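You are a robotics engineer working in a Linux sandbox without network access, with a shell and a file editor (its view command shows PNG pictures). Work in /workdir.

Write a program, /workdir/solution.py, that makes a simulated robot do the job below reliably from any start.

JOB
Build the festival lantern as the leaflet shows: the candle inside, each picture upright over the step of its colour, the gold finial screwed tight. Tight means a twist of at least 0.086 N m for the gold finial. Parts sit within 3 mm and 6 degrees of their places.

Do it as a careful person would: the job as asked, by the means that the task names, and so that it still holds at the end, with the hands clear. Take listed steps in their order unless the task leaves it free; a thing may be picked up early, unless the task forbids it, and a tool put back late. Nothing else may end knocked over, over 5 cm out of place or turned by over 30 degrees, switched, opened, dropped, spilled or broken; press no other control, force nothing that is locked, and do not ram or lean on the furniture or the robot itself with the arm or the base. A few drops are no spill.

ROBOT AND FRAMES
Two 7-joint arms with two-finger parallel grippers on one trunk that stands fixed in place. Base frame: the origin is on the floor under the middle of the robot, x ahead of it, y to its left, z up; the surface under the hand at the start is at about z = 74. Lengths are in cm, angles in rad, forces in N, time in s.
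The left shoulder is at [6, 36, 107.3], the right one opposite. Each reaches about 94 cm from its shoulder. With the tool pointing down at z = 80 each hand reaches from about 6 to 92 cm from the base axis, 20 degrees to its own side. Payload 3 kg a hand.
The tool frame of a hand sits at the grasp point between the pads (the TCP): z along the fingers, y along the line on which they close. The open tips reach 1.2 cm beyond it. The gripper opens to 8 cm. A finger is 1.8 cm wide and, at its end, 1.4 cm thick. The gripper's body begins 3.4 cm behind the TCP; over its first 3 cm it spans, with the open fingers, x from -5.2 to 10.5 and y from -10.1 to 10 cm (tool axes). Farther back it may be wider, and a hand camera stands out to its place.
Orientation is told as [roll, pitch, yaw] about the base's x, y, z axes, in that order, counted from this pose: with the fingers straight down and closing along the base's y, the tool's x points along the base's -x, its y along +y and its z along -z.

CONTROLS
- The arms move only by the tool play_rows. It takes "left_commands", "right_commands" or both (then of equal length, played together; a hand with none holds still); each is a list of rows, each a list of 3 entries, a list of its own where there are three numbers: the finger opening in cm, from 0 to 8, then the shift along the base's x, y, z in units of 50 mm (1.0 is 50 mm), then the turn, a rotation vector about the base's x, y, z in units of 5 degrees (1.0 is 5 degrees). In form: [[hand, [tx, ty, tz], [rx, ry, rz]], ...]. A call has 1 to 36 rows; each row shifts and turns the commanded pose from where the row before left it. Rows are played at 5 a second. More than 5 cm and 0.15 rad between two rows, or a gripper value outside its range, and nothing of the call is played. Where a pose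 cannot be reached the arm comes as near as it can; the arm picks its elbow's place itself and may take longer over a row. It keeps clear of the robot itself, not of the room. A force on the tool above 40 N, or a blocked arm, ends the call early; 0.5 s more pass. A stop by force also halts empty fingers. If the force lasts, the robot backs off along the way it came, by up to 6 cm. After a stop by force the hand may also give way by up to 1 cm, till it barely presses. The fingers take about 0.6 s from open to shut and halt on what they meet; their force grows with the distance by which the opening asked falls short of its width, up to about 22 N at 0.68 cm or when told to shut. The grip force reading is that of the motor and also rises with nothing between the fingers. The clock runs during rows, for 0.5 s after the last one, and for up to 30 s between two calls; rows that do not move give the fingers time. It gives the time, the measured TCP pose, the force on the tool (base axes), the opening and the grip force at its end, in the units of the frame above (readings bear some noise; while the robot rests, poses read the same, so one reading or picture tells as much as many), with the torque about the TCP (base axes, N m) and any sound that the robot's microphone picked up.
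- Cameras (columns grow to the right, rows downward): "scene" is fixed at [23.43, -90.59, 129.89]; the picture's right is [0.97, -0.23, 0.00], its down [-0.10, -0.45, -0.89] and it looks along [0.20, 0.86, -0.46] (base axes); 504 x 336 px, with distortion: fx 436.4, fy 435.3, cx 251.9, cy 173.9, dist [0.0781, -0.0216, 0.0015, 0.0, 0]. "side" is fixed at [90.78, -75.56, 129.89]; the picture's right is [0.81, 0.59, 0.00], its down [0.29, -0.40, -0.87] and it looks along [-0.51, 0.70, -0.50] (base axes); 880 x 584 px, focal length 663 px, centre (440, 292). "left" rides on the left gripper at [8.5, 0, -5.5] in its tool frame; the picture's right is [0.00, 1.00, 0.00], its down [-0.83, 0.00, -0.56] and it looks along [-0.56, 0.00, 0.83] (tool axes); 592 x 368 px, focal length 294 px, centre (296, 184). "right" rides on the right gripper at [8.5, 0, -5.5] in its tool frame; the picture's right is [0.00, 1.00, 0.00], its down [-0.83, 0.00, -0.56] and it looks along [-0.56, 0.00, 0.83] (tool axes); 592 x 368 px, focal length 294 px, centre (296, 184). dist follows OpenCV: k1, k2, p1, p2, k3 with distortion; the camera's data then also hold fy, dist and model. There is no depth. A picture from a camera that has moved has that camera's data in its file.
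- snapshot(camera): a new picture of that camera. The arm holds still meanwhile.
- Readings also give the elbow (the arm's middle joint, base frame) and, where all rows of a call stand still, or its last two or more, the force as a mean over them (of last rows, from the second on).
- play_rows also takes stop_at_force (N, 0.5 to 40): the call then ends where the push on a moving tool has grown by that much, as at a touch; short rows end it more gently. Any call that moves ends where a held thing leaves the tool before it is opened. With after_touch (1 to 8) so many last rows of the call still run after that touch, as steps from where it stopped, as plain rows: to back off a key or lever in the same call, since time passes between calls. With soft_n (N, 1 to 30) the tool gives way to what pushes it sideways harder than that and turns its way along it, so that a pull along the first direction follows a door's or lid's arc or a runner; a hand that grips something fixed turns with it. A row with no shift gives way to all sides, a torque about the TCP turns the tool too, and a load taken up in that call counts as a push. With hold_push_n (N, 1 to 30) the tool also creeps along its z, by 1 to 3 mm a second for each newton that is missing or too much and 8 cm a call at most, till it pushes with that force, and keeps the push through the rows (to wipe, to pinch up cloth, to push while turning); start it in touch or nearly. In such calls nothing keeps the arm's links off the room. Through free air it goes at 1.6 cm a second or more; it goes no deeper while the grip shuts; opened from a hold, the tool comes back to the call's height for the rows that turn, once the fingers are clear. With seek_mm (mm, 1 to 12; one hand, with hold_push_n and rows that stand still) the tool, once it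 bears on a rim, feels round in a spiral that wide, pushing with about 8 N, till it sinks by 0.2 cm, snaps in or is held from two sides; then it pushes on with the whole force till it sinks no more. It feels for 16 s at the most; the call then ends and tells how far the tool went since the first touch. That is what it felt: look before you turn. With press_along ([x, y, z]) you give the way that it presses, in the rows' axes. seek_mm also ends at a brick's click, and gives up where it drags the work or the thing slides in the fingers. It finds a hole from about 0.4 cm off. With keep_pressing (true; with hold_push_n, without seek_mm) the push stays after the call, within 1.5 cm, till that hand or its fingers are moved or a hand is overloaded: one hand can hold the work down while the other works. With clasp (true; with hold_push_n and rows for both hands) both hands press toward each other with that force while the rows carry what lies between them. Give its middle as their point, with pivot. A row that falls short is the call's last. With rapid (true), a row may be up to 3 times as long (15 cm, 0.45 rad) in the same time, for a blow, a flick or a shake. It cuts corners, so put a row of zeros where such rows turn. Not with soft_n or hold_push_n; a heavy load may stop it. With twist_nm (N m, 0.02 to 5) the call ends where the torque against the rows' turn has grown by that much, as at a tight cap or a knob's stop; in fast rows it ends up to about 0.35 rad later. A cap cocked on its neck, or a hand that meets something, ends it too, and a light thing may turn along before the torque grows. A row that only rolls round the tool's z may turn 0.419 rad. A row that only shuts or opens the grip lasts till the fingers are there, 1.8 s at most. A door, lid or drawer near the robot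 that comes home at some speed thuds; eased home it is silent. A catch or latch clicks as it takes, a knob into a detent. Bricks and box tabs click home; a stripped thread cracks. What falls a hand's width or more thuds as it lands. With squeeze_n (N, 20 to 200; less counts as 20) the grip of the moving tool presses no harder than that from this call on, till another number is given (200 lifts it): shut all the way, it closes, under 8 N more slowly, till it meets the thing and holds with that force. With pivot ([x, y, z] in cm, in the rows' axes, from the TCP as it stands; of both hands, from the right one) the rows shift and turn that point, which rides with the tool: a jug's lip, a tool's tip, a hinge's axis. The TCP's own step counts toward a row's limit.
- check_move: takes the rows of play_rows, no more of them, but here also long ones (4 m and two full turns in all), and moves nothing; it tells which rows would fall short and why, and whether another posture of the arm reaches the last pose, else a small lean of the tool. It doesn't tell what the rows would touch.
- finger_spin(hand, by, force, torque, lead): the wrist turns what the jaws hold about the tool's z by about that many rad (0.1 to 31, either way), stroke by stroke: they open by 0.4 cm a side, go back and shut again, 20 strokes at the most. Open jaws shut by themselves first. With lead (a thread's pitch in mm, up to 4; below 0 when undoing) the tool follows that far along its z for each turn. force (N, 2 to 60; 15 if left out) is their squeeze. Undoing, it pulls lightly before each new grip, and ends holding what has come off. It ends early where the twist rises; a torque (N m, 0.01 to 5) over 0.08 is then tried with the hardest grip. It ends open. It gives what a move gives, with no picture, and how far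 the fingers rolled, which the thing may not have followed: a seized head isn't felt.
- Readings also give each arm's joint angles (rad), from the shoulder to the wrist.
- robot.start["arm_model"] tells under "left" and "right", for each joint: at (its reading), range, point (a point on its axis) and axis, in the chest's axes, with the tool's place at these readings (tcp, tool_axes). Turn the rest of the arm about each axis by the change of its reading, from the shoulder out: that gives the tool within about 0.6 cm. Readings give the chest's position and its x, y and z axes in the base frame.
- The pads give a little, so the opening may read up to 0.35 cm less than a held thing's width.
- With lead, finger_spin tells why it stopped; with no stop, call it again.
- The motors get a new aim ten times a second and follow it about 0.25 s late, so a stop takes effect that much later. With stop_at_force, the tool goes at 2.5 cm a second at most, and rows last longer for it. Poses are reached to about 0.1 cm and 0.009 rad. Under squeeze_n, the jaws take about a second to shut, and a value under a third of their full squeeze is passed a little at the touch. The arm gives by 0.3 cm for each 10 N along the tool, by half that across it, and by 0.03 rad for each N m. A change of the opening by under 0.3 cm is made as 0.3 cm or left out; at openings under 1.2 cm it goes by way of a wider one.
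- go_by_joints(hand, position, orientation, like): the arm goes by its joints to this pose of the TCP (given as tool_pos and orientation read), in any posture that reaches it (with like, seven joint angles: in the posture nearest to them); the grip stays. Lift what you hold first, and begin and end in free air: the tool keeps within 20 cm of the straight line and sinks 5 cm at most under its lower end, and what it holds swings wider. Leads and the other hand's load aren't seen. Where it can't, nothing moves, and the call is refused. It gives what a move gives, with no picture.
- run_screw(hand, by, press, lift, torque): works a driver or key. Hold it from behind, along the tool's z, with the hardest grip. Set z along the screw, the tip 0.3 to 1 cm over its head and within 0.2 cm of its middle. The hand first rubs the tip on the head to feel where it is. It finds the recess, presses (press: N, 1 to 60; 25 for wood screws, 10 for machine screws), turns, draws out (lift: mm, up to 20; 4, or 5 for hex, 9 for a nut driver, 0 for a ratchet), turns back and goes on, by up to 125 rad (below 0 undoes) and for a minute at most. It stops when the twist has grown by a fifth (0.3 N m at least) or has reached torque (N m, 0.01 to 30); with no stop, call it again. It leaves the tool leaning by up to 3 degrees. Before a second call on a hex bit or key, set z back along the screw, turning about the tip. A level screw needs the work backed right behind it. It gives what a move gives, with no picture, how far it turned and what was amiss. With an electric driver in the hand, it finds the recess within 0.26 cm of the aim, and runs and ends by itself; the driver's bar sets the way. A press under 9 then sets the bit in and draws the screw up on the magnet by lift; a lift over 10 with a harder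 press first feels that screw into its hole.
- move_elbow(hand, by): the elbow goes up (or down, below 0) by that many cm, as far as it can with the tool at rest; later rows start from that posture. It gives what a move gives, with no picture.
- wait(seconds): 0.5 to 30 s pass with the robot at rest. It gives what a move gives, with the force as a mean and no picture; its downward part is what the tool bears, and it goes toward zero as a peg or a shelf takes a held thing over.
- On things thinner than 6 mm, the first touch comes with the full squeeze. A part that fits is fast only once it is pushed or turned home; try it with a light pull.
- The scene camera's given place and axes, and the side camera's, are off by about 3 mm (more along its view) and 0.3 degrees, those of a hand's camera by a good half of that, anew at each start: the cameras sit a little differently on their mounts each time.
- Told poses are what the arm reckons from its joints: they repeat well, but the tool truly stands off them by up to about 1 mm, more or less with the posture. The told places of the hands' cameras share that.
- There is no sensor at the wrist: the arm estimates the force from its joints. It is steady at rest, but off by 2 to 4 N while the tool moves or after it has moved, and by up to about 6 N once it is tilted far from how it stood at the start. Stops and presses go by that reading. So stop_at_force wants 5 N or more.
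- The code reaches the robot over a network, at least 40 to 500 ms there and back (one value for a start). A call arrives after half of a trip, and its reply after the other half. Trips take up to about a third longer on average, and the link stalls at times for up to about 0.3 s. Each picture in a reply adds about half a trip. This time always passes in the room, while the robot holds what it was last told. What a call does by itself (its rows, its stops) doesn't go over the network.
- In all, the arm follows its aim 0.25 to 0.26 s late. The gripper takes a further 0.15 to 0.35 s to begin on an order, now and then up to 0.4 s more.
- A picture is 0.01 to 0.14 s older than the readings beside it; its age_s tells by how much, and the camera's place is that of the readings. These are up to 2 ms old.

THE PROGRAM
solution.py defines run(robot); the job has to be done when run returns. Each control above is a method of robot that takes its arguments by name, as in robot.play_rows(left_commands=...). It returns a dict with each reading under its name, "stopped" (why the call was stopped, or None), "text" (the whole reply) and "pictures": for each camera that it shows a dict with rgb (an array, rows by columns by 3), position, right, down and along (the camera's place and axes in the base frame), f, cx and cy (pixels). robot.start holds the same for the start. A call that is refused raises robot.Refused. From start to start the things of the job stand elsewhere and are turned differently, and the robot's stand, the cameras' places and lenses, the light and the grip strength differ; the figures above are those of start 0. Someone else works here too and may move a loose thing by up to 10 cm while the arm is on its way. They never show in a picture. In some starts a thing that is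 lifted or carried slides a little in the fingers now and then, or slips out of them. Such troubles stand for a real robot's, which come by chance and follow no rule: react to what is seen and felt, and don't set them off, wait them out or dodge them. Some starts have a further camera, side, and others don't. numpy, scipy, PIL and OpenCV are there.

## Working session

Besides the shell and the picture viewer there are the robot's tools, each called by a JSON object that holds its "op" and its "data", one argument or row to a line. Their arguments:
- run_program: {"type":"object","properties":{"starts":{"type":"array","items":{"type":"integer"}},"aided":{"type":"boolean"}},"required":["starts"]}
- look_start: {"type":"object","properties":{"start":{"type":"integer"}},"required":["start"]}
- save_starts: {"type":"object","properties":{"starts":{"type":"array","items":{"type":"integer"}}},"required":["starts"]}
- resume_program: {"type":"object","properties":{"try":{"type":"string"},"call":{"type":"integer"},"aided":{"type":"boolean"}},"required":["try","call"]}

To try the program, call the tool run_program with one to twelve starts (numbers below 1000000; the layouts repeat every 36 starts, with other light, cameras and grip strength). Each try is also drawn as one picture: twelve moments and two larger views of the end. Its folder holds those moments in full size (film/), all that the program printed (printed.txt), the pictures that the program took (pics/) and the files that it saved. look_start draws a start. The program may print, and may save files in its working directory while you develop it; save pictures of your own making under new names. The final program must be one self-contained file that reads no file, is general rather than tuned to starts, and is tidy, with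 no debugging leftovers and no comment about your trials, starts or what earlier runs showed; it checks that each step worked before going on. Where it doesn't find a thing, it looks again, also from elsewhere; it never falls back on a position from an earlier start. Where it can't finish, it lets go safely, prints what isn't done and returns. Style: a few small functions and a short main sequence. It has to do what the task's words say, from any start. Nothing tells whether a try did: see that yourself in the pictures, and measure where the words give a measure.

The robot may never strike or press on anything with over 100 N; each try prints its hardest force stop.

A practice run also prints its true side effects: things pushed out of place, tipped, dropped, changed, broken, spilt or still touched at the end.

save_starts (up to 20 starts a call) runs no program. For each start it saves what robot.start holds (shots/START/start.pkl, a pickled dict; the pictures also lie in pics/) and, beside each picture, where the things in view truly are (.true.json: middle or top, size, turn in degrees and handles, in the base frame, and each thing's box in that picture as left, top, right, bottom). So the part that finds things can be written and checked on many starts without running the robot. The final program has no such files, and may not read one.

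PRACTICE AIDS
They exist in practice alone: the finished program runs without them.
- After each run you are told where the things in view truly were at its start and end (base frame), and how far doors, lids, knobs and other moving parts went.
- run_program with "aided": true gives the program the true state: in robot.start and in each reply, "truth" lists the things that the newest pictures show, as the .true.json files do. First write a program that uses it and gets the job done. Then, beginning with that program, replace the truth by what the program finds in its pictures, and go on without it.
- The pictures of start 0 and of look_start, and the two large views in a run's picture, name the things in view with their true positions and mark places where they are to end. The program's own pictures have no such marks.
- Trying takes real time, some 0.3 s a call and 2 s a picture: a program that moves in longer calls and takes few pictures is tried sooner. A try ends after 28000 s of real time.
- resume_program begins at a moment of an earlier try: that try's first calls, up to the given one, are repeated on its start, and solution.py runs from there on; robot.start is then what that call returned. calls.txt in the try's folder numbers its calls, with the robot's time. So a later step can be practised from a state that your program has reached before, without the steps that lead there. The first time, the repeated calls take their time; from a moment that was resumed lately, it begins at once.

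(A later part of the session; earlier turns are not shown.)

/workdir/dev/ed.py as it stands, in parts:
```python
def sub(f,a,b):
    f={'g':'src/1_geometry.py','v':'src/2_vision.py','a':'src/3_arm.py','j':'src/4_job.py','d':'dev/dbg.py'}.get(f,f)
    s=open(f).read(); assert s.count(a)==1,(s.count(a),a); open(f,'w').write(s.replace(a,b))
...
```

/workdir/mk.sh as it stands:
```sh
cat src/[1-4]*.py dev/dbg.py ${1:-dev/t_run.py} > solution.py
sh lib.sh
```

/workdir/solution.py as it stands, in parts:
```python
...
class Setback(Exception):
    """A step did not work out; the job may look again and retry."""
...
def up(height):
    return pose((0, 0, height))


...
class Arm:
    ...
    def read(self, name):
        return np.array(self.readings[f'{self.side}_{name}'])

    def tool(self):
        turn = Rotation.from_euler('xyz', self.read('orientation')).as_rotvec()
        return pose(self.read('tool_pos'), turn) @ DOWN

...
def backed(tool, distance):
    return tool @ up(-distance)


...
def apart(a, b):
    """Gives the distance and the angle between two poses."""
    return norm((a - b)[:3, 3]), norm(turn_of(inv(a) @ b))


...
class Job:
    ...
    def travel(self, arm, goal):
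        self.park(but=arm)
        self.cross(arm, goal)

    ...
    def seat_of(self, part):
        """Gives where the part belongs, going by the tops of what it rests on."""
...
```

```bash
cd /workdir && cat src/4_job.py
```

```text
# ---------------------------------------------------------------- the job

TRIES = 10
TWIST = 0.15  # N m, safely over the 0.086 that count as tight
HOVER = 0.6  # how far above its first contact a part is lined up
FIRM = np.array([0.2, 0.2, 0.08, 0.003, 0.003, 0.03])  # spread of a part that stands in the lantern
LEANING = np.array([0.08, 0.08, 0.03, 0.01, 0.01, 0.04])  # spread of a post about its foot
GRIPPED = np.array([0.15, 0.08, 0.3, 0.008, 0.012, 0.008])  # spread of a part in the fingers
END_FOR_END = up(POST_LENGTH) @ pitch(np.pi)
PITCHES = (0, -0.13, 0.13, -0.26, 0.26, -0.42, 0.42)  # of the hand against the part's axis
LOOKOUTS = (((-17, 19, 0, 0.1), (-9, 19, 0, 0.5)),  # x and y from the plinth, yaw and slant of the left camera
            ((-10, 32, -QUARTER, 0.45), (10, 20, -QUARTER, 0.45)),
            ((-16, 12, 0, 0.4), (3, 30, -1.2, 0.35)))


def backed(tool, distance):
    return tool @ up(-distance)


def at_height(tool, height):
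    return up(max(height - tool[2, 3], 0)) @ tool


def apart(a, b):
    """Gives the distance and the angle between two poses."""
    return norm((a - b)[:3, 3]), norm(turn_of(inv(a) @ b))


def variants(part):
    return [spin(2 * np.pi * k / part.turns) for k in range(part.turns)]


def grasp_of(part, angle):
    """Gives the tool's pose in the part's frame, pitched by angle and with the palm clear of the part."""
    grasp = up(part.grip + 0.7 * abs(np.sin(angle))) @ pitch(angle) @ DOWN
    return backed(grasp, max(-2.8 - put(inv(grasp), part.shape.corners)[:, 2].min(), 0))


def ways_to(part, goals):
    """Gives the grasps that bring a standing part to one of the goals, each with these goals and a cost."""
    return [(grasp_of(part, angle), goals, 15 * abs(angle)) for angle in PITCHES]


def ways_upright(part, spots):
    """Gives the grasps for a lying part, each with the goals at which it stands or falls upright and a cost."""
    ways, long = [], part.name == 'post'
    ends = (np.eye(4), END_FOR_END)[:1 + long]
    for end, waist, lean, side in product(ends, part.waists, (0.8, 0.6, 0.4, 0.2, 0), (0, np.pi)):
        angle = tilt_of(part.pose @ end) - lean
        grasp = pose((-max(1.8 - part.shape.high[0], 0), 0, waist)) @ pitch(-angle) @ spin(side) @ DOWN
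        tilt = 0 if long else max(angle - (0.8 if side else 0.43), 0)
        stance = part.resting(pitch(tilt), BOARD)
        stance = up(max(BOARD + 1.7 - (stance @ grasp)[2, 3], 0)) @ stance @ inv(end)
        goals = [pose(spot) @ spin(k * np.pi / 6) @ stance for spot in spots for k in range(12)]
        ways.append((end @ grasp, goals, 25 * tilt + 3 * tilt_of(end)))
    return ways


def tidy_pose(part):
    """Stands a part that is nearly upright straight, and turns a leaning round one so that a grasp is level."""
    lean, yaw = lean_and_yaw(part.pose)
    if norm(lean) < (0.08 if part.turns == ROUND else 0.025):
        lean = np.zeros(3)
    if part.turns == ROUND and lean.any():
        yaw += wrap(np.arctan2(-lean[0], lean[1]) - yaw, 2 * np.pi / part.turns)
    part.pose = pose(part.middle(), lean) @ spin(yaw) @ pose(-part.shape.middle)


class Job:
    def __init__(self, robot):
        self.robot = robot
        self.arms = [Arm(robot, 'left'), Arm(robot, 'right')]
        self.plinth, self.parts = make_kit()
        self.lookouts = cycle(LOOKOUTS)
        self.views = []  # from the last survey
        self.tried = Counter()  # how often each part was gone for by each arm in each way
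        self.tight = False

    def scene(self):
        return [part for part in (self.plinth, *self.parts) if part.pose is not None]

    def built(self):
        return [self.plinth, *(part for part in self.parts if part.seated)]

    def lantern(self):
        return Part('lantern', joined(*self.built()), pose=self.plinth.pose)

    # ------------------------------------------------------------ getting about

    def obstacles(self, arm, skip=None):
        """Gives balls (x, y, z, radius) on the parts, the racks and the feet of the arms."""
        points = [put(part.pose, np.vstack([part.shape.corners, part.shape.points[::3]]))
                  for part in self.scene() if part not in (skip, arm.load)]
        racks = [put(part.home, np.linspace((-2.5, 0, 0.3), (2.5, 0, 0.3), 5) * (part.name != 'post', 1, 1))
                 for part in self.parts if part.racked and part.home is not None]
        return np.vstack([np.insert(cloud, 3, 0, axis=1) for cloud in points]
                         + [np.insert(cloud, 3, 1.2, axis=1) for cloud in racks]
                         + [other.foot() for other in self.arms])

    def park(self, but=None):
        """Takes the arms out of the way."""
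        for arm in self.arms:
            spot = pose((48, 42 * arm.sign - 4, 117)) @ DOWN
            if arm is not but and apart(arm.tool(), spot)[0] > 2:
                self.cross(arm, spot)

    def travel(self, arm, goal):
        self.park(but=arm)
        self.cross(arm, goal)

    def cross(self, arm, goal):
        """Goes up, across as low as is safe, and down to the goal."""
        start, boxes, balls = arm.tool(), hand_boxes(8), self.obstacles(arm)
        if arm.load:
            held = put(arm.hold, arm.load.shape.corners)
            boxes = np.vstack([boxes, [[held.min(0), held.max(0)]]])
        for height in np.arange(max(start[2, 3], goal[2, 3]), 118, 1.5).tolist() + [118]:
            leg = [at_height(start, height), at_height(goal, height)]
            if all(arm.clearance(tool, boxes, balls) > 1.8 for tool in arm.waypoints(leg, 2, 0.2)):
                break
        if not arm.move(*leg, goal, step=3 if arm.load else 4):
            raise Setback(f'the {arm.side} arm was stopped on its way')
        if not arm.load:
            arm.raise_elbow()

    # ------------------------------------------------------------ finding things

    def survey(self):
        """Looks over the table, each time from other spots, and finds the lantern and the loose parts."""
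        self.views = views = []
        centre = (55, 0) if self.plinth.pose is None else self.plinth.pose[:2, 3]
        for arm, (x, y, yaw, slant) in product(self.arms, next(self.lookouts)):
            spot = np.clip(centre[0] + x, 34, 72), np.clip(centre[1] + y * arm.sign, -44, 36), 118
            self.travel(arm, camera_at(spot, yaw * arm.sign, slant))
            views.append(arm.look())
        lantern = self.lantern()
        if search(lantern, views, []) < 0.7:
            raise Setback('the lantern is not to be seen')
        for part in self.built():
            part.pose = lantern.pose @ part.seat
        for part in self.built()[1:]:
            share, length = outline_match(part, views, self.built(), (True, 0.4, 4))
            part.seated = share > 0.3 or length < 30
        loose = [part for part in self.parts if not part.seated]
        for part in sorted(loose, key=lambda part: -part.shape.high[:2].min()):
            known = part.pose
            part.seated = part is loose[0] and self.sits(part, views)
            if not part.seated:
                part.pose = known
                if search(part, views, self.scene()) < 0.9:
                    part.pose = known
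                elif part.name == 'post' and known is not None:
                    part.pose = min(part.pose, part.pose @ END_FOR_END, key=lambda place: apart(place, known)[0])
        self.pair_posts()

    def pair_posts(self):
        """Gives each free corner the standing post that is as far to the left among the others."""
        posts = [part for part in self.scene() if part.name == 'post' and part.home is None]
        places = sorted((post.pose for post in posts), key=lambda place: place[1, 3])
        for post, place in zip(sorted(posts, key=lambda post: self.seat_of(post)[1, 3]), places):
            post.pose = place

    def free_spots(self, part):
        """Gives a few bare spots on the board, with room round them and not far from the part."""
        spots = np.mgrid[34:72:2, -36:37:2, :1].reshape(3, -1).T
        rings = spots[:, None] + lathe('', (3.5, BOARD), (1.5, BOARD), sides=8)[0][1]
        spots = spots[np.any([sample(view.masks['green'] * view.clear, view.project(rings)).min(1) > 0.5
                              for view in self.views], axis=0)]
        balls = self.obstacles(self.arms[0], part)
        room = (norm(spots[:, None, :2] - balls[:, :2], axis=2) - balls[:, 3]).min(1)
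        chosen = []
        for spot in spots[np.argsort(0.08 * norm((spots - part.middle())[:, :2], axis=1) - room.clip(0, 8))]:
            if len(chosen) < 4 and all(norm(spot - other) > 7 for other in chosen):
                chosen.append(spot)
        return chosen

    def look_from_two_sides(self, arm, hover):
        views = []
        for tool in (up(2) @ hover @ pose((0, -7 * arm.sign, 0)), hover):
            self.travel(arm, tool)
            views.append(arm.look())
        return views

    def locate(self, arm, part, hover):
        """Measures a loose part from beside and from where the hand hovers; tells if it lies as was thought."""
        before = part.pose
        if search(part, self.look_from_two_sides(arm, hover), self.scene(), part.middle()) < 0.9:
            part.pose = None
            raise Setback(f'the {part.name} is not where it was')
        if part.name == 'post' and part.pose[:3, 2] @ before[:3, 2] < 0:
            part.pose = part.pose @ END_FOR_END
        tidy_pose(part)
        part.pose = min((part.pose @ turn for turn in variants(part)), key=lambda frame: apart(frame, before)[1])
        distance, angle = apart(part.pose, before)
        return distance < 0.8 and angle < (0.1 if part.lies() else 0.3)

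    def measure_lantern(self, view, part):
        """Makes sure that the lantern is still there, and updates its pose and that of what the part rests on."""
        lantern, built = self.lantern(), self.built()
        rest = [other for other in self.scene() if other not in built]
        fit(lantern, [view], rest, FIRM)
        share, length = outline_match(lantern, [view], rest)
        if share < 0.5 and length > 40:
            raise Setback('the lantern is not where it was')
        if part.covers and any(arm.load for arm in self.arms):
            return
        change = lantern.pose @ inv(self.plinth.pose)
        for other in built:
            other.pose = change @ other.pose
        for other in part.rests_on:
            spread = LEANING if other.name == 'post' else FIRM
            if outline_match(other, [view], self.scene())[1] > 15:
                fit(other, [view], self.scene(), spread, OUTLINE[-2:] + DETAIL, lantern.pose @ other.seat, np.eye(4))
                if outline_match(other, [view], self.scene())[0] < 0.35:
                    raise Setback(f'a {other.name} is out of its place')

    def seat_of(self, part):
        """Gives where the part belongs, going by the tops of what it rests on."""
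        seat = self.plinth.pose @ part.seat
        if not part.rests_on:
            return seat
        tops = [pyramid('', (1, other.shape.high[2]))[0][1] for other in part.rests_on]
        meant = np.vstack([put(self.plinth.pose @ other.seat, top) for other, top in zip(part.rests_on, tops)])
        found = np.vstack([put(other.pose, top) for other, top in zip(part.rests_on, tops)])
        a, b = meant - meant.mean(0), found - found.mean(0)
        angle = np.arctan2(np.cross(a, b)[:, 2].sum(), (a * b)[:, :2].sum())
        return pose(found.mean(0)) @ spin(angle) @ pose(-meant.mean(0)) @ seat

    def sits(self, part, views):
        """Tells whether the views show the part in its seat, or somewhere on its thread."""
        play = part.thread / 2
        part.pose = seat = up(play) @ self.seat_of(part)
        fit(part, views, self.scene(), (0.15, 0.15, 0.15 + play, 0.02, 0.02, 0.05))
        x, y, z = part.middle() - put(seat, part.shape.middle)
        share, length = outline_match(part, views, self.scene())
        if length < 20:  # blue on blue
            share = outline_match(part, views, self.scene(), (False, 0, 1))[0] - 0.1
        return norm((x, y, max(abs(z) - play, 0))) < 0.3 and apart(seat, part.pose)[1] < 0.09 and share > 0.5

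    # ------------------------------------------------------------ taking things

    def plan(self, part, ways):
        """Chooses an arm, a grasp and one of its goals, and turns the part's frame to suit the grasp."""
        options = []
        boxes, balls = hand_boxes(part.width + 2), self.obstacles(self.arms[0], part)

        def effort(arm, tool, rise):
            strain = max(arm.strain(tool), arm.strain(up(rise) @ tool))
            if strain > 25:
                return np.inf
            room = min(arm.clearance(frame, boxes, balls)
                       for frame in (tool, backed(tool, 4), backed(tool, 8), up(5) @ tool))
            return strain + (4 * max(1.2 - room, 0) if room > 0.25 else np.inf)

        for arm, (k, (grasp, goals, cost)) in product(self.arms, enumerate(ways)):
            cost += 2 * self.tried[part, arm, k]
            takes = [(effort(arm, part.pose @ turn @ grasp, 12), turn) for turn in variants(part)]
            if np.isfinite(min(take for take, _ in takes)):
                gives = [(effort(arm, goal @ grasp, part.depth + 3), goal) for goal in goals]
                options += [(take + give + cost, arm, k, turn, goal) for (take, turn), (give, goal) in product(takes, gives)]
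        for total, arm, k, turn, goal in sorted(options, key=lambda option: option[0])[:20]:
            grasp = ways[k][0]
            take, give = part.pose @ turn @ grasp, goal @ grasp
            if np.isfinite(total):
                self.park(but=arm)
                if arm.can_follow(backed(take, 7), take, up(12) @ take, up(part.depth + 3) @ give, give):
                    self.tried[part, arm, k] += 1
                    part.pose = part.pose @ turn
                    return arm, grasp, goal
        raise Setback(f'no hand can bring the {part.name} to its place')

    def enclose(self, arm, part, grasp):
        """Goes down round the part, makes sure that it is still there and centres the fingers on it."""
        self.travel(arm, backed(part.pose @ grasp, 6))
        arm.grip(part.width + 2)
        tool = arm.tool()
        for attempt in range(4):
            arm.move(part.pose @ grasp, start=tool, step=0.4, stop_at_force=10)
            view = arm.look()
            tool = view.tool
            fit(part, [view], self.scene(), FIRM)
            if outline_match(part, [view], self.scene())[0] < 0.5:
                break
            tidy_pose(part)
            if (abs((inv(tool) @ part.pose @ grasp)[:3, 3]) < (0.2, 0.06 + 0.04 * attempt, 0.2)).all():
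                return
        self.let_go(arm, part)
        raise Setback(f'the fingers do not get round the {part.name}')

    def pick(self, arm, part, grasp):
        self.enclose(arm, part, grasp)
        arm.grip(0)
        if not max(part.width - 0.4, 0.1) < arm.read('finger_gap') < part.width + (1.2 if part.lies() else 0.4):
            self.let_go(arm, part)
            raise Setback(f'the fingers missed the {part.name}')
        arm.load, arm.source, arm.grasp, arm.hold = part, part.pose, grasp, inv(grasp)
        part.seated, part.home = False, part.pose if part.home is None else part.home
        arm.move(up(2) @ arm.tool(), step=0.7)
        self.measure_hold(arm)

    def let_go(self, arm, part):
        arm.load = None
        arm.grip(part.width + 2)
        arm.move(backed(arm.tool(), 6), step=1.5)

    def measure_hold(self, arm):
        """Takes a picture and finds in it how the part sits in the fingers."""
        view, part = arm.look(), arm.load
        part.pose = view.tool @ arm.hold
        fit(part, [view], self.scene(), GRIPPED, OUTLINE + CREASES + DETAIL, view.tool @ inv(arm.grasp), arm.grasp)
        arm.hold = inv(view.tool) @ part.pose
        return view

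    # ------------------------------------------------------------ putting things

    def line_up(self, arm, turn):
        """Brings the held part right over its seat."""
        part = arm.load
        rise = up(part.depth + HOVER)
        aside = pose((0, -4 if part.name.endswith('panel') else 0, 0.4))  # clear of the step of its colour
        self.travel(arm, rise @ self.seat_of(part) @ aside @ turn @ inv(arm.hold))
        view = self.measure_hold(arm)
        for attempt in range(8):
            part.pose = view.tool @ arm.hold
            if attempt < 3:
                self.measure_lantern(view, part)
            goal = rise @ self.seat_of(part) @ turn
            if part.turns == ROUND:
                goal = goal @ spin(lean_and_yaw(inv(goal) @ part.pose)[1])
            shift, angle = (goal - part.pose)[:3, 3], apart(goal, part.pose)[1]
            if abs(shift[:2]).max() < 0.045 + 0.01 * attempt and angle < 0.012 and abs(shift[2]) < 0.2:
                return view.tool, pose(shift) @ view.tool
            arm.move((goal @ inv(part.pose) if angle > 0.007 else pose(shift)) @ view.tool, start=view.tool, step=0.5)
            view = arm.look()
        raise Setback(f'the {part.name} cannot be lined up')

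    def find_grooves(self, arm, start, above):
        """Starts a panel between its posts and sways it, so that a post that rides on its edge drops on."""
        entered = up(-HOVER - 2) @ above
        if arm.move(entered, start=start, step=0.25, stop_at_force=8):
            arm.move(*(entered @ pose((0, y, 0)) for y in (0.3, -0.3, 0)), start=entered, step=0.07, stop_at_force=8)
        return arm.look().tool

    def lower(self, arm, start, end):
        """Goes down to the end pose or till something bears, and gives how much of the way is left."""
        if start[2, 3] - end[2, 3] > 4:
            if not arm.move(up(2) @ end, start=start, step=0.3, stop_at_force=8):
                return arm.tool()[2, 3] - end[2, 3]
            start = arm.look().tool
        arm.move(up(-0.1) @ end, start=start, step=0.15, stop_at_force=8)
        return arm.tool()[2, 3] - end[2, 3]

    def insert(self, arm, turn):
        part = arm.load
        for _ in range(4):
            start, above = self.line_up(arm, turn)
            if part.name.endswith('panel'):
                start = self.find_grooves(arm, start, above)
            if self.lower(arm, start, up(part.slide + part.thread - HOVER - part.depth) @ above) < 0.3:
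                return
            arm.move(above, step=0.5)
        raise Setback(f'the {part.name} does not go in')

    def check_seated(self, arm, part):
        view = arm.look()
        part.pose = self.seat_of(part)
        self.measure_lantern(view, part)
        if not self.sits(part, [view]):
            raise Setback(f'the {part.name} does not sit in its place')
        part.seated = True

    def set_down(self, arm, place):
        """Stands the held part at a place, feeling for the slot if that is in a rack, and lets go."""
        part = arm.load
        self.travel(arm, up(2.5) @ place @ inv(arm.hold))
        self.measure_hold(arm)
        for aside in (0, 0.12, -0.12, 0.24, -0.24, 0):
            end = place @ inv(arm.hold) @ pose((0, aside, 0))
            arm.move(up(1.8) @ end, step=0.5)
            if self.lower(arm, arm.look().tool, end) < 0.5 or not part.racked:
                break
        part.pose = arm.tool() @ arm.hold
        self.let_go(arm, part)

    # ------------------------------------------------------------ the steps

    def stand_up(self, part):
        """Takes a part that lies, and stands it on a free spot of the board."""
        if not part.waists:
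            raise Setback(f'the {part.name} lies so that it cannot be taken')
        for _ in range(3):
            arm, grasp, goal = self.plan(part, ways_upright(part, self.free_spots(part)))
            if self.locate(arm, part, backed(part.pose @ grasp, 7)):
                self.pick(arm, part, grasp)
                self.set_down(arm, goal)
                part.pose = pose(part.middle() * (1, 1, 0)) @ up(BOARD) @ spin(lean_and_yaw(arm.tool() @ DOWN)[1])
            if not part.lies():
                return

    def take_back(self, part):
        """Returns a part to where it came from, as what it rests on has to be fitted anew."""
        arm, grasp, goal = self.plan(part, ways_to(part, [part.home @ turn for turn in variants(part)]))
        self.locate(arm, part, backed(part.pose @ grasp, 7))
        self.pick(arm, part, grasp)
        arm.move(up(part.depth) @ arm.tool(), step=0.7)
        self.set_down(arm, goal)

    def approach(self, part):
        """Plans how to fit a part and brings the hand over it; gives the arm, the grasp and the turn in the seat."""
        for _ in range(4):
            if part.lies():
                self.stand_up(part)
            seat = up(part.slide + 0.5) @ self.seat_of(part)
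            arm, grasp, goal = self.plan(part, ways_to(part, [seat @ turn for turn in variants(part)]))
            if part.covers:
                self.travel(arm, up(part.depth + HOVER) @ goal @ grasp)
                self.measure_lantern(arm.look(), part)
            if self.locate(arm, part, backed(part.pose @ grasp, 7)):
                return arm, grasp, inv(seat) @ goal
        raise Setback(f'the {part.name} does not stay put')

    def install(self, part):
        if part.pose is None:
            raise Setback(f'the {part.name} is not to be seen')
        arm, grasp, turn = self.approach(part)
        self.pick(arm, part, grasp)
        self.insert(arm, turn)
        self.let_go(arm, part)
        self.check_seated(arm, part)

    def tighten(self, finial):
        """Screws the finial down till the twist rises, and makes sure that it has come home."""
        arm, grasp = min(product(self.arms, (turn @ grasp_of(finial, 0) for turn in variants(finial))),
                         key=lambda option: option[0].strain(finial.pose @ option[1]))
        if not self.sits(finial, self.look_from_two_sides(arm, backed(finial.pose @ grasp, 5))):
            raise Setback('the finial is not on its stud')
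        tidy_pose(finial)
        self.enclose(arm, finial, up(-0.1) @ grasp)
        stopped = None
        for _ in range(5):
            stopped = stopped or arm.screw(TWIST)
        self.let_go(arm, finial)
        if 'twist' not in (stopped or ''):
            raise Setback('the finial does not get tight')
        views = self.look_from_two_sides(arm, arm.tool())
        if not self.sits(finial, views) or (finial.pose - self.seat_of(finial))[2, 3] > 0.35:
            raise Setback('the finial has not come home')
        self.tight = True

    def free_hands(self):
        for arm in self.arms:
            if arm.load:
                self.set_down(arm, arm.source)

    def carry_on(self):
        """Takes stock, and does in the leaflet's order what is still to do."""
        self.free_hands()
        self.survey()
        for part in reversed(self.parts):
            if part.seated and not all(other.seated for other in part.rests_on):
                self.take_back(part)
        for part in self.parts:
            if not part.seated:
                self.install(part)
        self.tighten(self.parts[-1])

    def attempt(self, step):
        """Runs a step and tells whether it went through."""
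        try:
            step()
        except (Setback, self.robot.Refused) as setback:
            print(f'Setback: {setback}.')
            return False
        return True

    def get_ready(self):
        for arm in self.arms:
            arm.calibrate()
            arm.move(at_height(arm.tool(), 110))

    def build(self):
        for _ in range(TRIES):
            if self.attempt(self.carry_on):
                return
```

```bash
cd /workdir && cat dev/dbg.py dev/t_run.py dev/t_res.py dev/t_a.py dev/hd.py dev/ed.py dev/fake.py dev/resurvey.py dev/tv.py dev/x.py
```

```text
# ---- development only
import pickle as _pk, time as _tm, functools as _ft
np.set_printoptions(precision=3,suppress=True,linewidth=200)
_N=[0]; _pic=[0]
import builtins as _bi
def print(*a,**k):
    with open('log.txt','a') as f: _bi.print(*a,file=f)
    if not str(a[0]).startswith(('   [','[','===')): _bi.print(*a)
class _Rob:
    def __init__(s,r): s._r=r; s.start=r.start; s.Refused=r.Refused
    def __getattr__(s,n):
        f=getattr(s._r,n)
        def g(**k):
            r=f(**k); _N[0]+=1
            if n=='check_move' and 'short' in r['text']: print(f'   [{_N[0]}] check:',r['text'][:150])
            if r.get('stopped'): print(f'   [{_N[0]}] STOP',r['stopped'][:90],[(r.get(h+'_wrist_force'),r.get(h+'_tool_pos')) for h in('left','right') if h+'_commands' in k],r.get('sound'))
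            if n=='move_elbow': print(f'   [{_N[0]}] move_elbow',k['hand'],r[k['hand']+'_elbow'],r['text'][:70].replace('\n',' | '))
            if n=='finger_spin' or 'twist_nm' in k or 'seek_mm' in k: print(f'[{_N[0]}]',n,r.get('stopped'),r.get('fingers rolled'),r.get('strokes'),[r.get(k['hand']+x) for x in('_tool_pos','_wrist_force')] if 'hand' in k else '')
            return r
        return g
def _tw(T): return np.r_[T[:3,3],turn_of(T)]
_fit=fit; _insearch=[0]; _shots={}
def fit(part,views,scene,spread,*a,**k):
    p0=part.pose; _fit(part,views,scene,spread,*a,**k)
    if _insearch[0]: return
    m,n=outline_match(part,views,scene); e=misses(views,[nearest_edges(v,part,scene,DETAIL[-1]) for v in views],part.pose)
    print(f'   [{_N[0]}] fit {part.name}{" (held)" if np.array_equal(spread,GRIPPED) else ""} d={_tw(inv(p0)@part.pose)} out={m:.2f}/{n} det={(abs(e)<.5).mean() if len(e) else 0:.2f}/{len(e)}'+_true(part))
    _keep(part,views,scene,p0)
def _keep(part,views,scene,p0):
    if part.name=='lantern': return
    _shots.setdefault(_N[0],[]).append(dict(name=part.name,i=([_job.plinth]+_job.parts).index(part),before=p0,after=part.pose,poses=[p.pose for p in [_job.plinth]+_job.parts],views=[v.n for v in views],corr=[inv(v.told)@v.camera for v in views]))
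_search=search
def search(part,views,scene,near=None):
    _insearch[0]=1; p0=part.pose; s=_search(part,views,scene,near); _insearch[0]=0
    print(f'   [{_N[0]}] search {part.name} {s:.2f} at {part.middle()} tilt {np.degrees(tilt_of(part.pose)):.1f} yaw {np.degrees(lean_and_yaw(part.pose)[1]):.1f}'+_true(part)); _keep(part,views,scene,p0); return s
_truth=[None]
def _true(part):
    th=_truth[0]
    if not th: return ''
    if isinstance(th,dict): th=th.get('things',[])
    key={'top frame':'frame'}.get(part.name,part.name).replace(' panel',' picture')
    c=[t for t in th if key in t['name'] and 'centre' in t]
    if not c: return ''
    t=min(c,key=lambda t:norm(np.array(t['centre'])-part.middle()))
    return f" | err {(part.middle()-t['centre']).round(2)} yaw {np.degrees(wrap(lean_and_yaw(part.pose)[1]-np.radians(t['yaw']),QUARTER)):.1f} tilt {np.degrees(tilt_of(part.pose)):.1f}/{t['tilt']}"
_look=Arm.look; _views={}
def _look2(s):
    r=s.robot.snapshot(camera=s.side); p=r['pictures'][s.side]; v=View(p,float(s.read('finger_gap')),s.correction); v.n=_N[0]; p=dict(p,truth=r.get('truth')); _truth[0]=r.get('truth')
    _pk.dump((p,float(s.read('finger_gap'))),open(f'v{v.n:04d}.pkl','wb')); return v
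Arm.look=_look2
def _log(cls,name,show):
    f=getattr(cls,name,None)
    if f is None: return
    def g(s,*a,**k):
        try: r=f(s,*a,**k)
        except Setback as e: print(f'[{_N[0]}] {name} SETBACK {e}'); raise
        t=show(s,r,*a)
        if t: print(f'[{_N[0]}] {name}',t)
        return r
    setattr(cls,name,g)
def _desc(a,T): c=a.coordinates(T); return f'{c[:3].round(1)} lean {np.degrees(norm(c[3:6])):.0f} yaw {np.degrees(c[6]):.0f} strain {a.strain(T):.1f}'
_log(Job,'plan',lambda s,r,p,g,*a:f'{p.name}: {r[0].side} take {_desc(r[0],p.pose@r[1])} give {_desc(r[0],r[2]@r[1])}')
def _elb(a):
    c=np.cross(a.wrist(a.tool())-a.shoulder,(0,0,1)); return (a.read('elbow')-a.shoulder)@c/norm(c)
_cross=Job.cross
def _cross2(s,a,g):
    _cross(s,a,g); d=apart(a.tool(),g)
    if d[0]>0.4 or d[1]>0.03 or abs(_elb(a))>9: print(f'   [{_N[0]}] cross {a.side} short {d[0]:.2f} {d[1]:.2f} elbow {_elb(a):.1f} {a.read("elbow")} at {_desc(a,a.tool())}')
Job.cross=_cross2
def _posts():
    th=_truth[0] or []
    if isinstance(th,dict): th=th.get('things',[])
    return [t['tilt'] for t in th if 'post' in t['name']]
_log(Job,'find_grooves',lambda s,r,*a:f'posts {_posts()}')
_log(Arm,'calibrate',lambda a,r:f'{_tw(a.correction)}')
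_log(Job,'pick',lambda s,r,a,*x:f"gap {a.read('finger_gap')} force {a.read('grip_force')}")
_log(Job,'line_up',lambda s,r,a,t:f"off {_tw(inv(s.seat_of(a.load)@t)@a.load.pose)} f {a.read('wrist_force')}")
_log(Job,'lower',lambda s,r,a,*x:f"left {r:.2f} f {a.read('wrist_force')} posts {_posts()}")
_log(Job,'check_seated',lambda s,r,a,p:f"{p.name} {_tw(inv(s.plinth.pose@p.seat)@p.pose)}")
_log(Job,'set_down',lambda s,r,a,p:'done')
_log(Job,'stand_up',lambda s,r,p:_ckpt('stood '+p.name))
_log(Job,'tighten',lambda s,r,p:f'tight {_tw(inv(s.seat_of(p))@p.pose)}')
_log(Job,'survey',lambda s,r:_ckpt('survey'))
_log(Job,'install',lambda s,r,p:_ckpt(p.name))
def _ckpt(tag):
    _pk.dump(dict(n=_N[0],poses=[(p.pose,p.seated,p.home) for p in [_job.plinth]+_job.parts],corr=[a.correction for a in _job.arms],op=[a.opening for a in _job.arms]),open(f'ck{_N[0]:04d}.pkl','wb')); print(f'=== checkpoint {_N[0]} {tag}')
    _pk.dump(_shots,open('shots.pkl','wb'))
def _load(job,f):
    c=_pk.load(open(f,'rb')); _N[0]=c['n']
    for p,(a,b,st) in zip([job.plinth]+job.parts,c['poses']): p.pose,p.seated,p.home=a,b,st
    for a,x,o in zip(job.arms,c['corr'],c['op']): a.correction,a.opening=x,o
_init=Job.__init__
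def _init2(s,robot):
    global _job; _job=s; _init(s,robot)
Job.__init__=_init2
def run(robot):
    job=Job(_Rob(robot))
    try: job.get_ready(); job.build(); job.attempt(job.park); print('tight',job.tight,'cpu',round(_tm.process_time()))
    finally: _pk.dump(_shots,open('shots.pkl','wb'))
def _resume(robot):
    import base64
    open('ck.pkl','wb').write(base64.b64decode(_CK))
    r=_Rob(robot); r.start=dict(robot.start); r.start.update({k:v for k,v in robot.wait(seconds=0.5).items() if k!='pictures'})
    if 'arm_model' not in r.start: r.start['arm_model']={h:{'point':[None,[6,36*s,0]]} for h,s in(('left',1),('right',-1))}
    job=Job(r); _load(job,'ck.pkl'); _N[0]+=1; return job
def run(robot):
    job=_resume(robot)
    try:
        try:
            for p in job.parts[:-1]:
                if not p.seated: job.install(p)
        except Setback as e: print('Setback',e); job.build()
    finally: _pk.dump(_shots,open('shots.pkl','wb'))
def _resume(robot):
    import base64
    open('ck.pkl','wb').write(base64.b64decode(_CK))
    r=_Rob(robot); r.start=dict(robot.start); r.start.update({k:v for k,v in robot.wait(seconds=0.5).items() if k!='pictures'})
    if 'arm_model' not in r.start: r.start['arm_model']={h:{'point':[None,[6,36*s,0]]} for h,s in(('left',1),('right',-1))}
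    job=Job(r); _load(job,'ck.pkl'); _N[0]+=1; return job

_HOMES=[[[-0.6746751569791879, -0.6557072633489374, -0.33891210858651133, 43.88273467053635], [0.6957396593295505, -0.718278863829628, 0.004669069673839385, -23.60459435146952], [-0.24649494719184165, -0.23264448965549472, 0.9408064532313888, 74.39645377757772], [0.0, 0.0, 0.0, 1.0]], [[0.9999904731804982, -0.003220413988963545, 0.002946605162416429, 53.953627322208106], [0.003227188026619702, 0.9999921543320295, -0.0022970702704030025, 24.968003734107164], [-0.002939184527098248, 0.0023065576355284795, 0.999993020468738, 75.18522156480066], [0.0, 0.0, 0.0, 1.0]], [[0.9997060497920984, 0.02417642671865963, 0.001820549421290132, 54.07413643193692], [-0.024174031212046816, 0.9997068853164489, -0.001326523970252901, 30.944833992188478], [-0.0018520864010799862, 0.0012821240197227173, 0.9999974629637624, 75.18210535110958], [0.0, 0.0, 0.0, 1.0]], [[0.9998346558964654, 0.017775205993362544, -0.003834438719066056, 53.94260480338998], [-0.01777791135303189, 0.9998417342056983, -0.0006726131614914675, 18.95355024326836], [0.003821876021077125, 0.0007406702605074446, 0.9999924223069118, 75.11260301592232], [0.0, 0.0, 0.0, 1.0]], [[0.03930241438961345, -0.9992251511586897, -0.002101788533836162, 53.86496575140976], [0.9992255162633137, 0.03929821237892488, 0.0020045328970718377, 12.899122906724475], [-0.0019203831549008902, -0.0021789437153770823, 0.9999957821575165, 75.04720076840789], [0.0, 0.0, 0.0, 1.0]], [[-0.9998901681808681, -0.014794223321329852, 0.0008846081354717203, 52.0517448825241], [0.014792301149407704, -0.9998882950015231, -0.0021413420214804126, -34.4092343560974], [0.0009161888123944232, -0.0021280214440516964, 0.999997316057795, 75.28281878375496], [0.0, 0.0, 0.0, 1.0]], [[0.9998452718047329, 0.01756143105777245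, 0.0010141937301946376, 52.140949826312166], [-0.017555654096492637, 0.9998310404863568, -0.0054488062191307895, -28.78023257147797], [-0.0011097112072796715, 0.005430158300864017, 0.99998464084298, 75.29108355425242], [0.0, 0.0, 0.0, 1.0]], [[0.999875423593109, 0.015526525541455137, -0.0028397709610298487, 52.32836946897157], [-0.015533779038415617, 0.9998760911986926, -0.002550285868166941, -23.240823182406587], [0.002799822009743974, 0.002594080537345287, 0.9999927158449101, 75.23123843732832], [0.0, 0.0, 0.0, 1.0]], [[0.9998655262651013, 0.015164412293958044, 0.006242594523991639, 52.27221429817239], [-0.01518123515710633, 0.9998812299207493, 0.002656341708971749, -17.653960956492792], [-0.006201571229676809, -0.002750754796240158, 0.9999769866663604, 75.36166403077372], [0.0, 0.0, 0.0, 1.0]], [[0.9998639196874991, 0.01646087157215008, 0.00108711279835805, 68.99833349087086], [-0.016456952449325723, 0.9998583768235715, -0.0035206550262554003, 13.525839479896172], [-0.0011449118882274451, 0.003502285370789586, 0.9999932115639336, 75.20989626458218], [0.0, 0.0, 0.0, 1.0]], [[0.9720516625071008, -0.23476452183130653, 0.0010884422351268538, 74.08410190701744], [0.23475835575680637, 0.9720451268361515, 0.004097047284439936, -25.974428047080043], [-0.002019856317149501, -0.0037270207147553996, 0.9999910147081572, 74.98976258916562], [0.0, 0.0, 0.0, 1.0]], [[0.3726515279075891, -0.9279689525445682, 0.0021123118797016544, 71.00992623632567], [0.9155350936675957, 0.3680278761548577, 0.16232983285894104, 36.475967604489796], [-0.15141443461970946, -0.05855856458523011, 0.9867342922502045, 75.00010174947514], [0.0, 0.0, 0.0, 1.0]], [[-0.7212412424590342, -0.6906497866914446, -0.05304660516197075, 46.873890046485336], [0.691593864663363, -0.7222861865632515, 0.0007688042074177982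, 3.1629001492340656], [-0.03884580461442686, -0.03613221336947317, 0.9985917417147411, 75.06197559015291], [0.0, 0.0, 0.0, 1.0]]]
def run(robot):
    job=_resume(robot); next(job.lookouts)
    for p,h in zip(job.parts,_HOMES):
        if p.seated: p.home=np.array(h)
    global TRIES; TRIES=2
    try: job.build(); print('tight',job.tight)
    finally: _pk.dump(_shots,open('shots.pkl','wb'))
def _resume(robot):
    import base64
    open('ck.pkl','wb').write(base64.b64decode(_CK))
    r=_Rob(robot); r.start=dict(robot.start); r.start.update({k:v for k,v in robot.wait(seconds=0.5).items() if k!='pictures'})
    if 'arm_model' not in r.start: r.start['arm_model']={h:{'point':[None,[6,36*s,0]]} for h,s in(('left',1),('right',-1))}
    job=Job(r); _load(job,'ck.pkl'); _N[0]+=1; return job
def sub(f,a,b):
    f={'g':'src/1_geometry.py','v':'src/2_vision.py','a':'src/3_arm.py','j':'src/4_job.py','d':'dev/dbg.py'}.get(f,f)
    s=open(f).read(); assert s.count(a)==1,(s.count(a),a); open(f,'w').write(s.replace(a,b))
def func(f,name,new):
    import re
    f={'g':'src/1_geometry.py','v':'src/2_vision.py','a':'src/3_arm.py','j':'src/4_job.py','d':'dev/dbg.py'}.get(f,f)
    L=open(f).read().split('\n'); i=[k for k,l in enumerate(L) if re.match(rf'\s*def {name}\(',l)]; assert len(i)==1,(name,i); i=i[0]
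    ind=len(L[i])-len(L[i].lstrip()); j=i+1
    while j<len(L) and (not L[j].strip() or len(L[j])-len(L[j].lstrip())>ind): j+=1
    while not L[j-1].strip(): j-=1
    L[i:j]=new.strip('\n').split('\n') if new.strip() else []
    open(f,'w').write('\n'.join(L))
from off import *
class Fake:
    Refused=KeyError
    def __init__(s,n=7): s.start=pickle.load(open(f'shots/{n}/start.pkl','rb'))
    def check_move(s,**k): return {'text':''}
def job_at(run,ck,n=7):
    j=Job(Fake(n)); c=pickle.load(open(glob.glob(f'runs/{run}*')[0]+f'/ck{ck:04d}.pkl','rb'))
    for p,(a,b,st) in zip([j.plinth]+j.parts,c['poses']): p.pose,p.seated,p.home=a,b,st
    for a,x in zip(j.arms,c['corr']): a.correction=x
    j.park=lambda but=None:None
    return j
# resurvey.py run ckpt_before ckpt_survey: repeats a survey offline
from fake import *
import re
def replay(run,before,n):
    d=glob.glob(f'runs/{run}*')[0]
    j=job_at(run,before or n)
    if not before:
        for p in [j.plinth]+j.parts: p.pose=None
    ns=sorted(k for k in (int(f[-8:-4]) for f in glob.glob(d+'/v*.pkl')) if k<=n)[-4:]
    pics=[pickle.load(open(f'{d}/v{k:04d}.pkl','rb')) for k in ns]
    it=iter(pics); j.travel=lambda a,g:None
    for a in j.arms: a.look=lambda a=a:View(*next(it),a.correction)
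    th={}
    for p,g in pics:
        t=p.get('truth') or []; t=t['things'] if isinstance(t,dict) else t
        for x in t: th[x['name'],tuple(x.get('centre',()))]=x
    return j,list(th.values())
if __name__=='__main__':
    j,th=replay(sys.argv[1],int(sys.argv[2]),int(sys.argv[3])); s0=S.search
    def s1(part,*a,**k):
        t=time.time(); r=s0(part,*a,**k); x=nearest_truth(part,th)
        print(f'{part.name:13s} {r:.2f} {time.time()-t:.1f}s tilt {np.degrees(tilt_of(part.pose)):.1f}',(part.middle()-x['centre'],x['tilt']) if x else ''); return r
    S.search=s1
    try: j.survey()
    except Setback as e: print(e)
    print([p.name for p in j.parts if p.seated])
# tv.py run pattern calls... : truth and a sheet of raw views
from off import *
from sh import sheet
np.set_printoptions(precision=3,suppress=True,linewidth=200)
run=glob.glob(f'runs/{sys.argv[1]}*')[0]; ims=[]
for n in map(int,sys.argv[3:]):
    p,g=pickle.load(open(f'{run}/v{n:04d}.pkl','rb')); v=View(p,g,np.eye(4)); th=p.get('truth') or []
    if isinstance(th,dict): th=th['things']
    l,y=lean_and_yaw(v.tool@DOWN)
    print(n,v.tool[:3,3],l[:2],round(y,3),g,[(t['name'][:6]+t['name'][-4:],t['centre'],t['yaw'],t['tilt']) for t in th if any(k in t['name'] for k in sys.argv[2].split(','))])
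    im=np.ascontiguousarray(np.uint8(p['rgb'])[:,:,::-1]); cv2.putText(im,str(n),(3,14),0,.5,(255,255,255),1,cv2.LINE_AA); ims.append(im)
sheet(ims,'dev/a.png',2)
from resurvey import *
j,th=replay('031_start5',193,193); j.views=[j.arms[k//2].look() for k in range(4)]
p=[p for p in j.parts if p.name=='post' and not p.seated][0]
def desc(a,T): c=a.coordinates(T); return f'{c[:3].round(1)} lean {np.degrees(c[3:5])} yaw {np.degrees(c[6]):.0f} strain {a.strain(T):.1f}'
sp=j.free_spots(p); a=j.arms[1]; boxes,balls=hand_boxes(3.8),j.obstacles(a,p)
for g,goals,c in ways_upright(p,sp)[1:10:2]:
    T=min((p.pose@t@g for t in variants(p)),key=lambda T:T[2,2])
    for F in (T,backed(T,4),backed(T,8),up(5)@T):
        local=put(inv(F), balls[:, :3])[:, None]
        gaps = norm(np.maximum(np.maximum(boxes[:, 0] - local, local - boxes[:, 1]), 0), axis=2) - balls[:, 3:]
        i,k=np.unravel_index(gaps.argmin(),gaps.shape)
        print(desc(a,F),f'{a.clearance(F,boxes,balls):.2f}',k,balls[i],gaps.min().round(2))
```

```bash
cd /workdir && cat > dev/x.py <<'EOF'
from ed import *
sub('j','''    def cross(self, arm, goal):''','''    def reach(self, arm, goal):
        self.travel(arm, goal)
        if apart(arm.tool(), goal)[0] > 1:
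            raise Setback(f'the {arm.side} arm falls short of its aim')

    def cross(self, arm, goal):''')
sub('j','self.travel(arm, backed(part.pose @ grasp, 6))','self.reach(arm, backed(part.pose @ grasp, 6))')
sub('j','self.travel(arm, rise @ self.seat_of(part) @ aside','self.reach(arm, rise @ self.seat_of(part) @ aside')
sub('j','self.travel(arm, up(2.5) @ place','self.reach(arm, up(2.5) @ place')
EOF
python dev/x.py && sh mk.sh && python -c "import ast;ast.parse(open('solution.py').read())"
```

```text
(no output)
```

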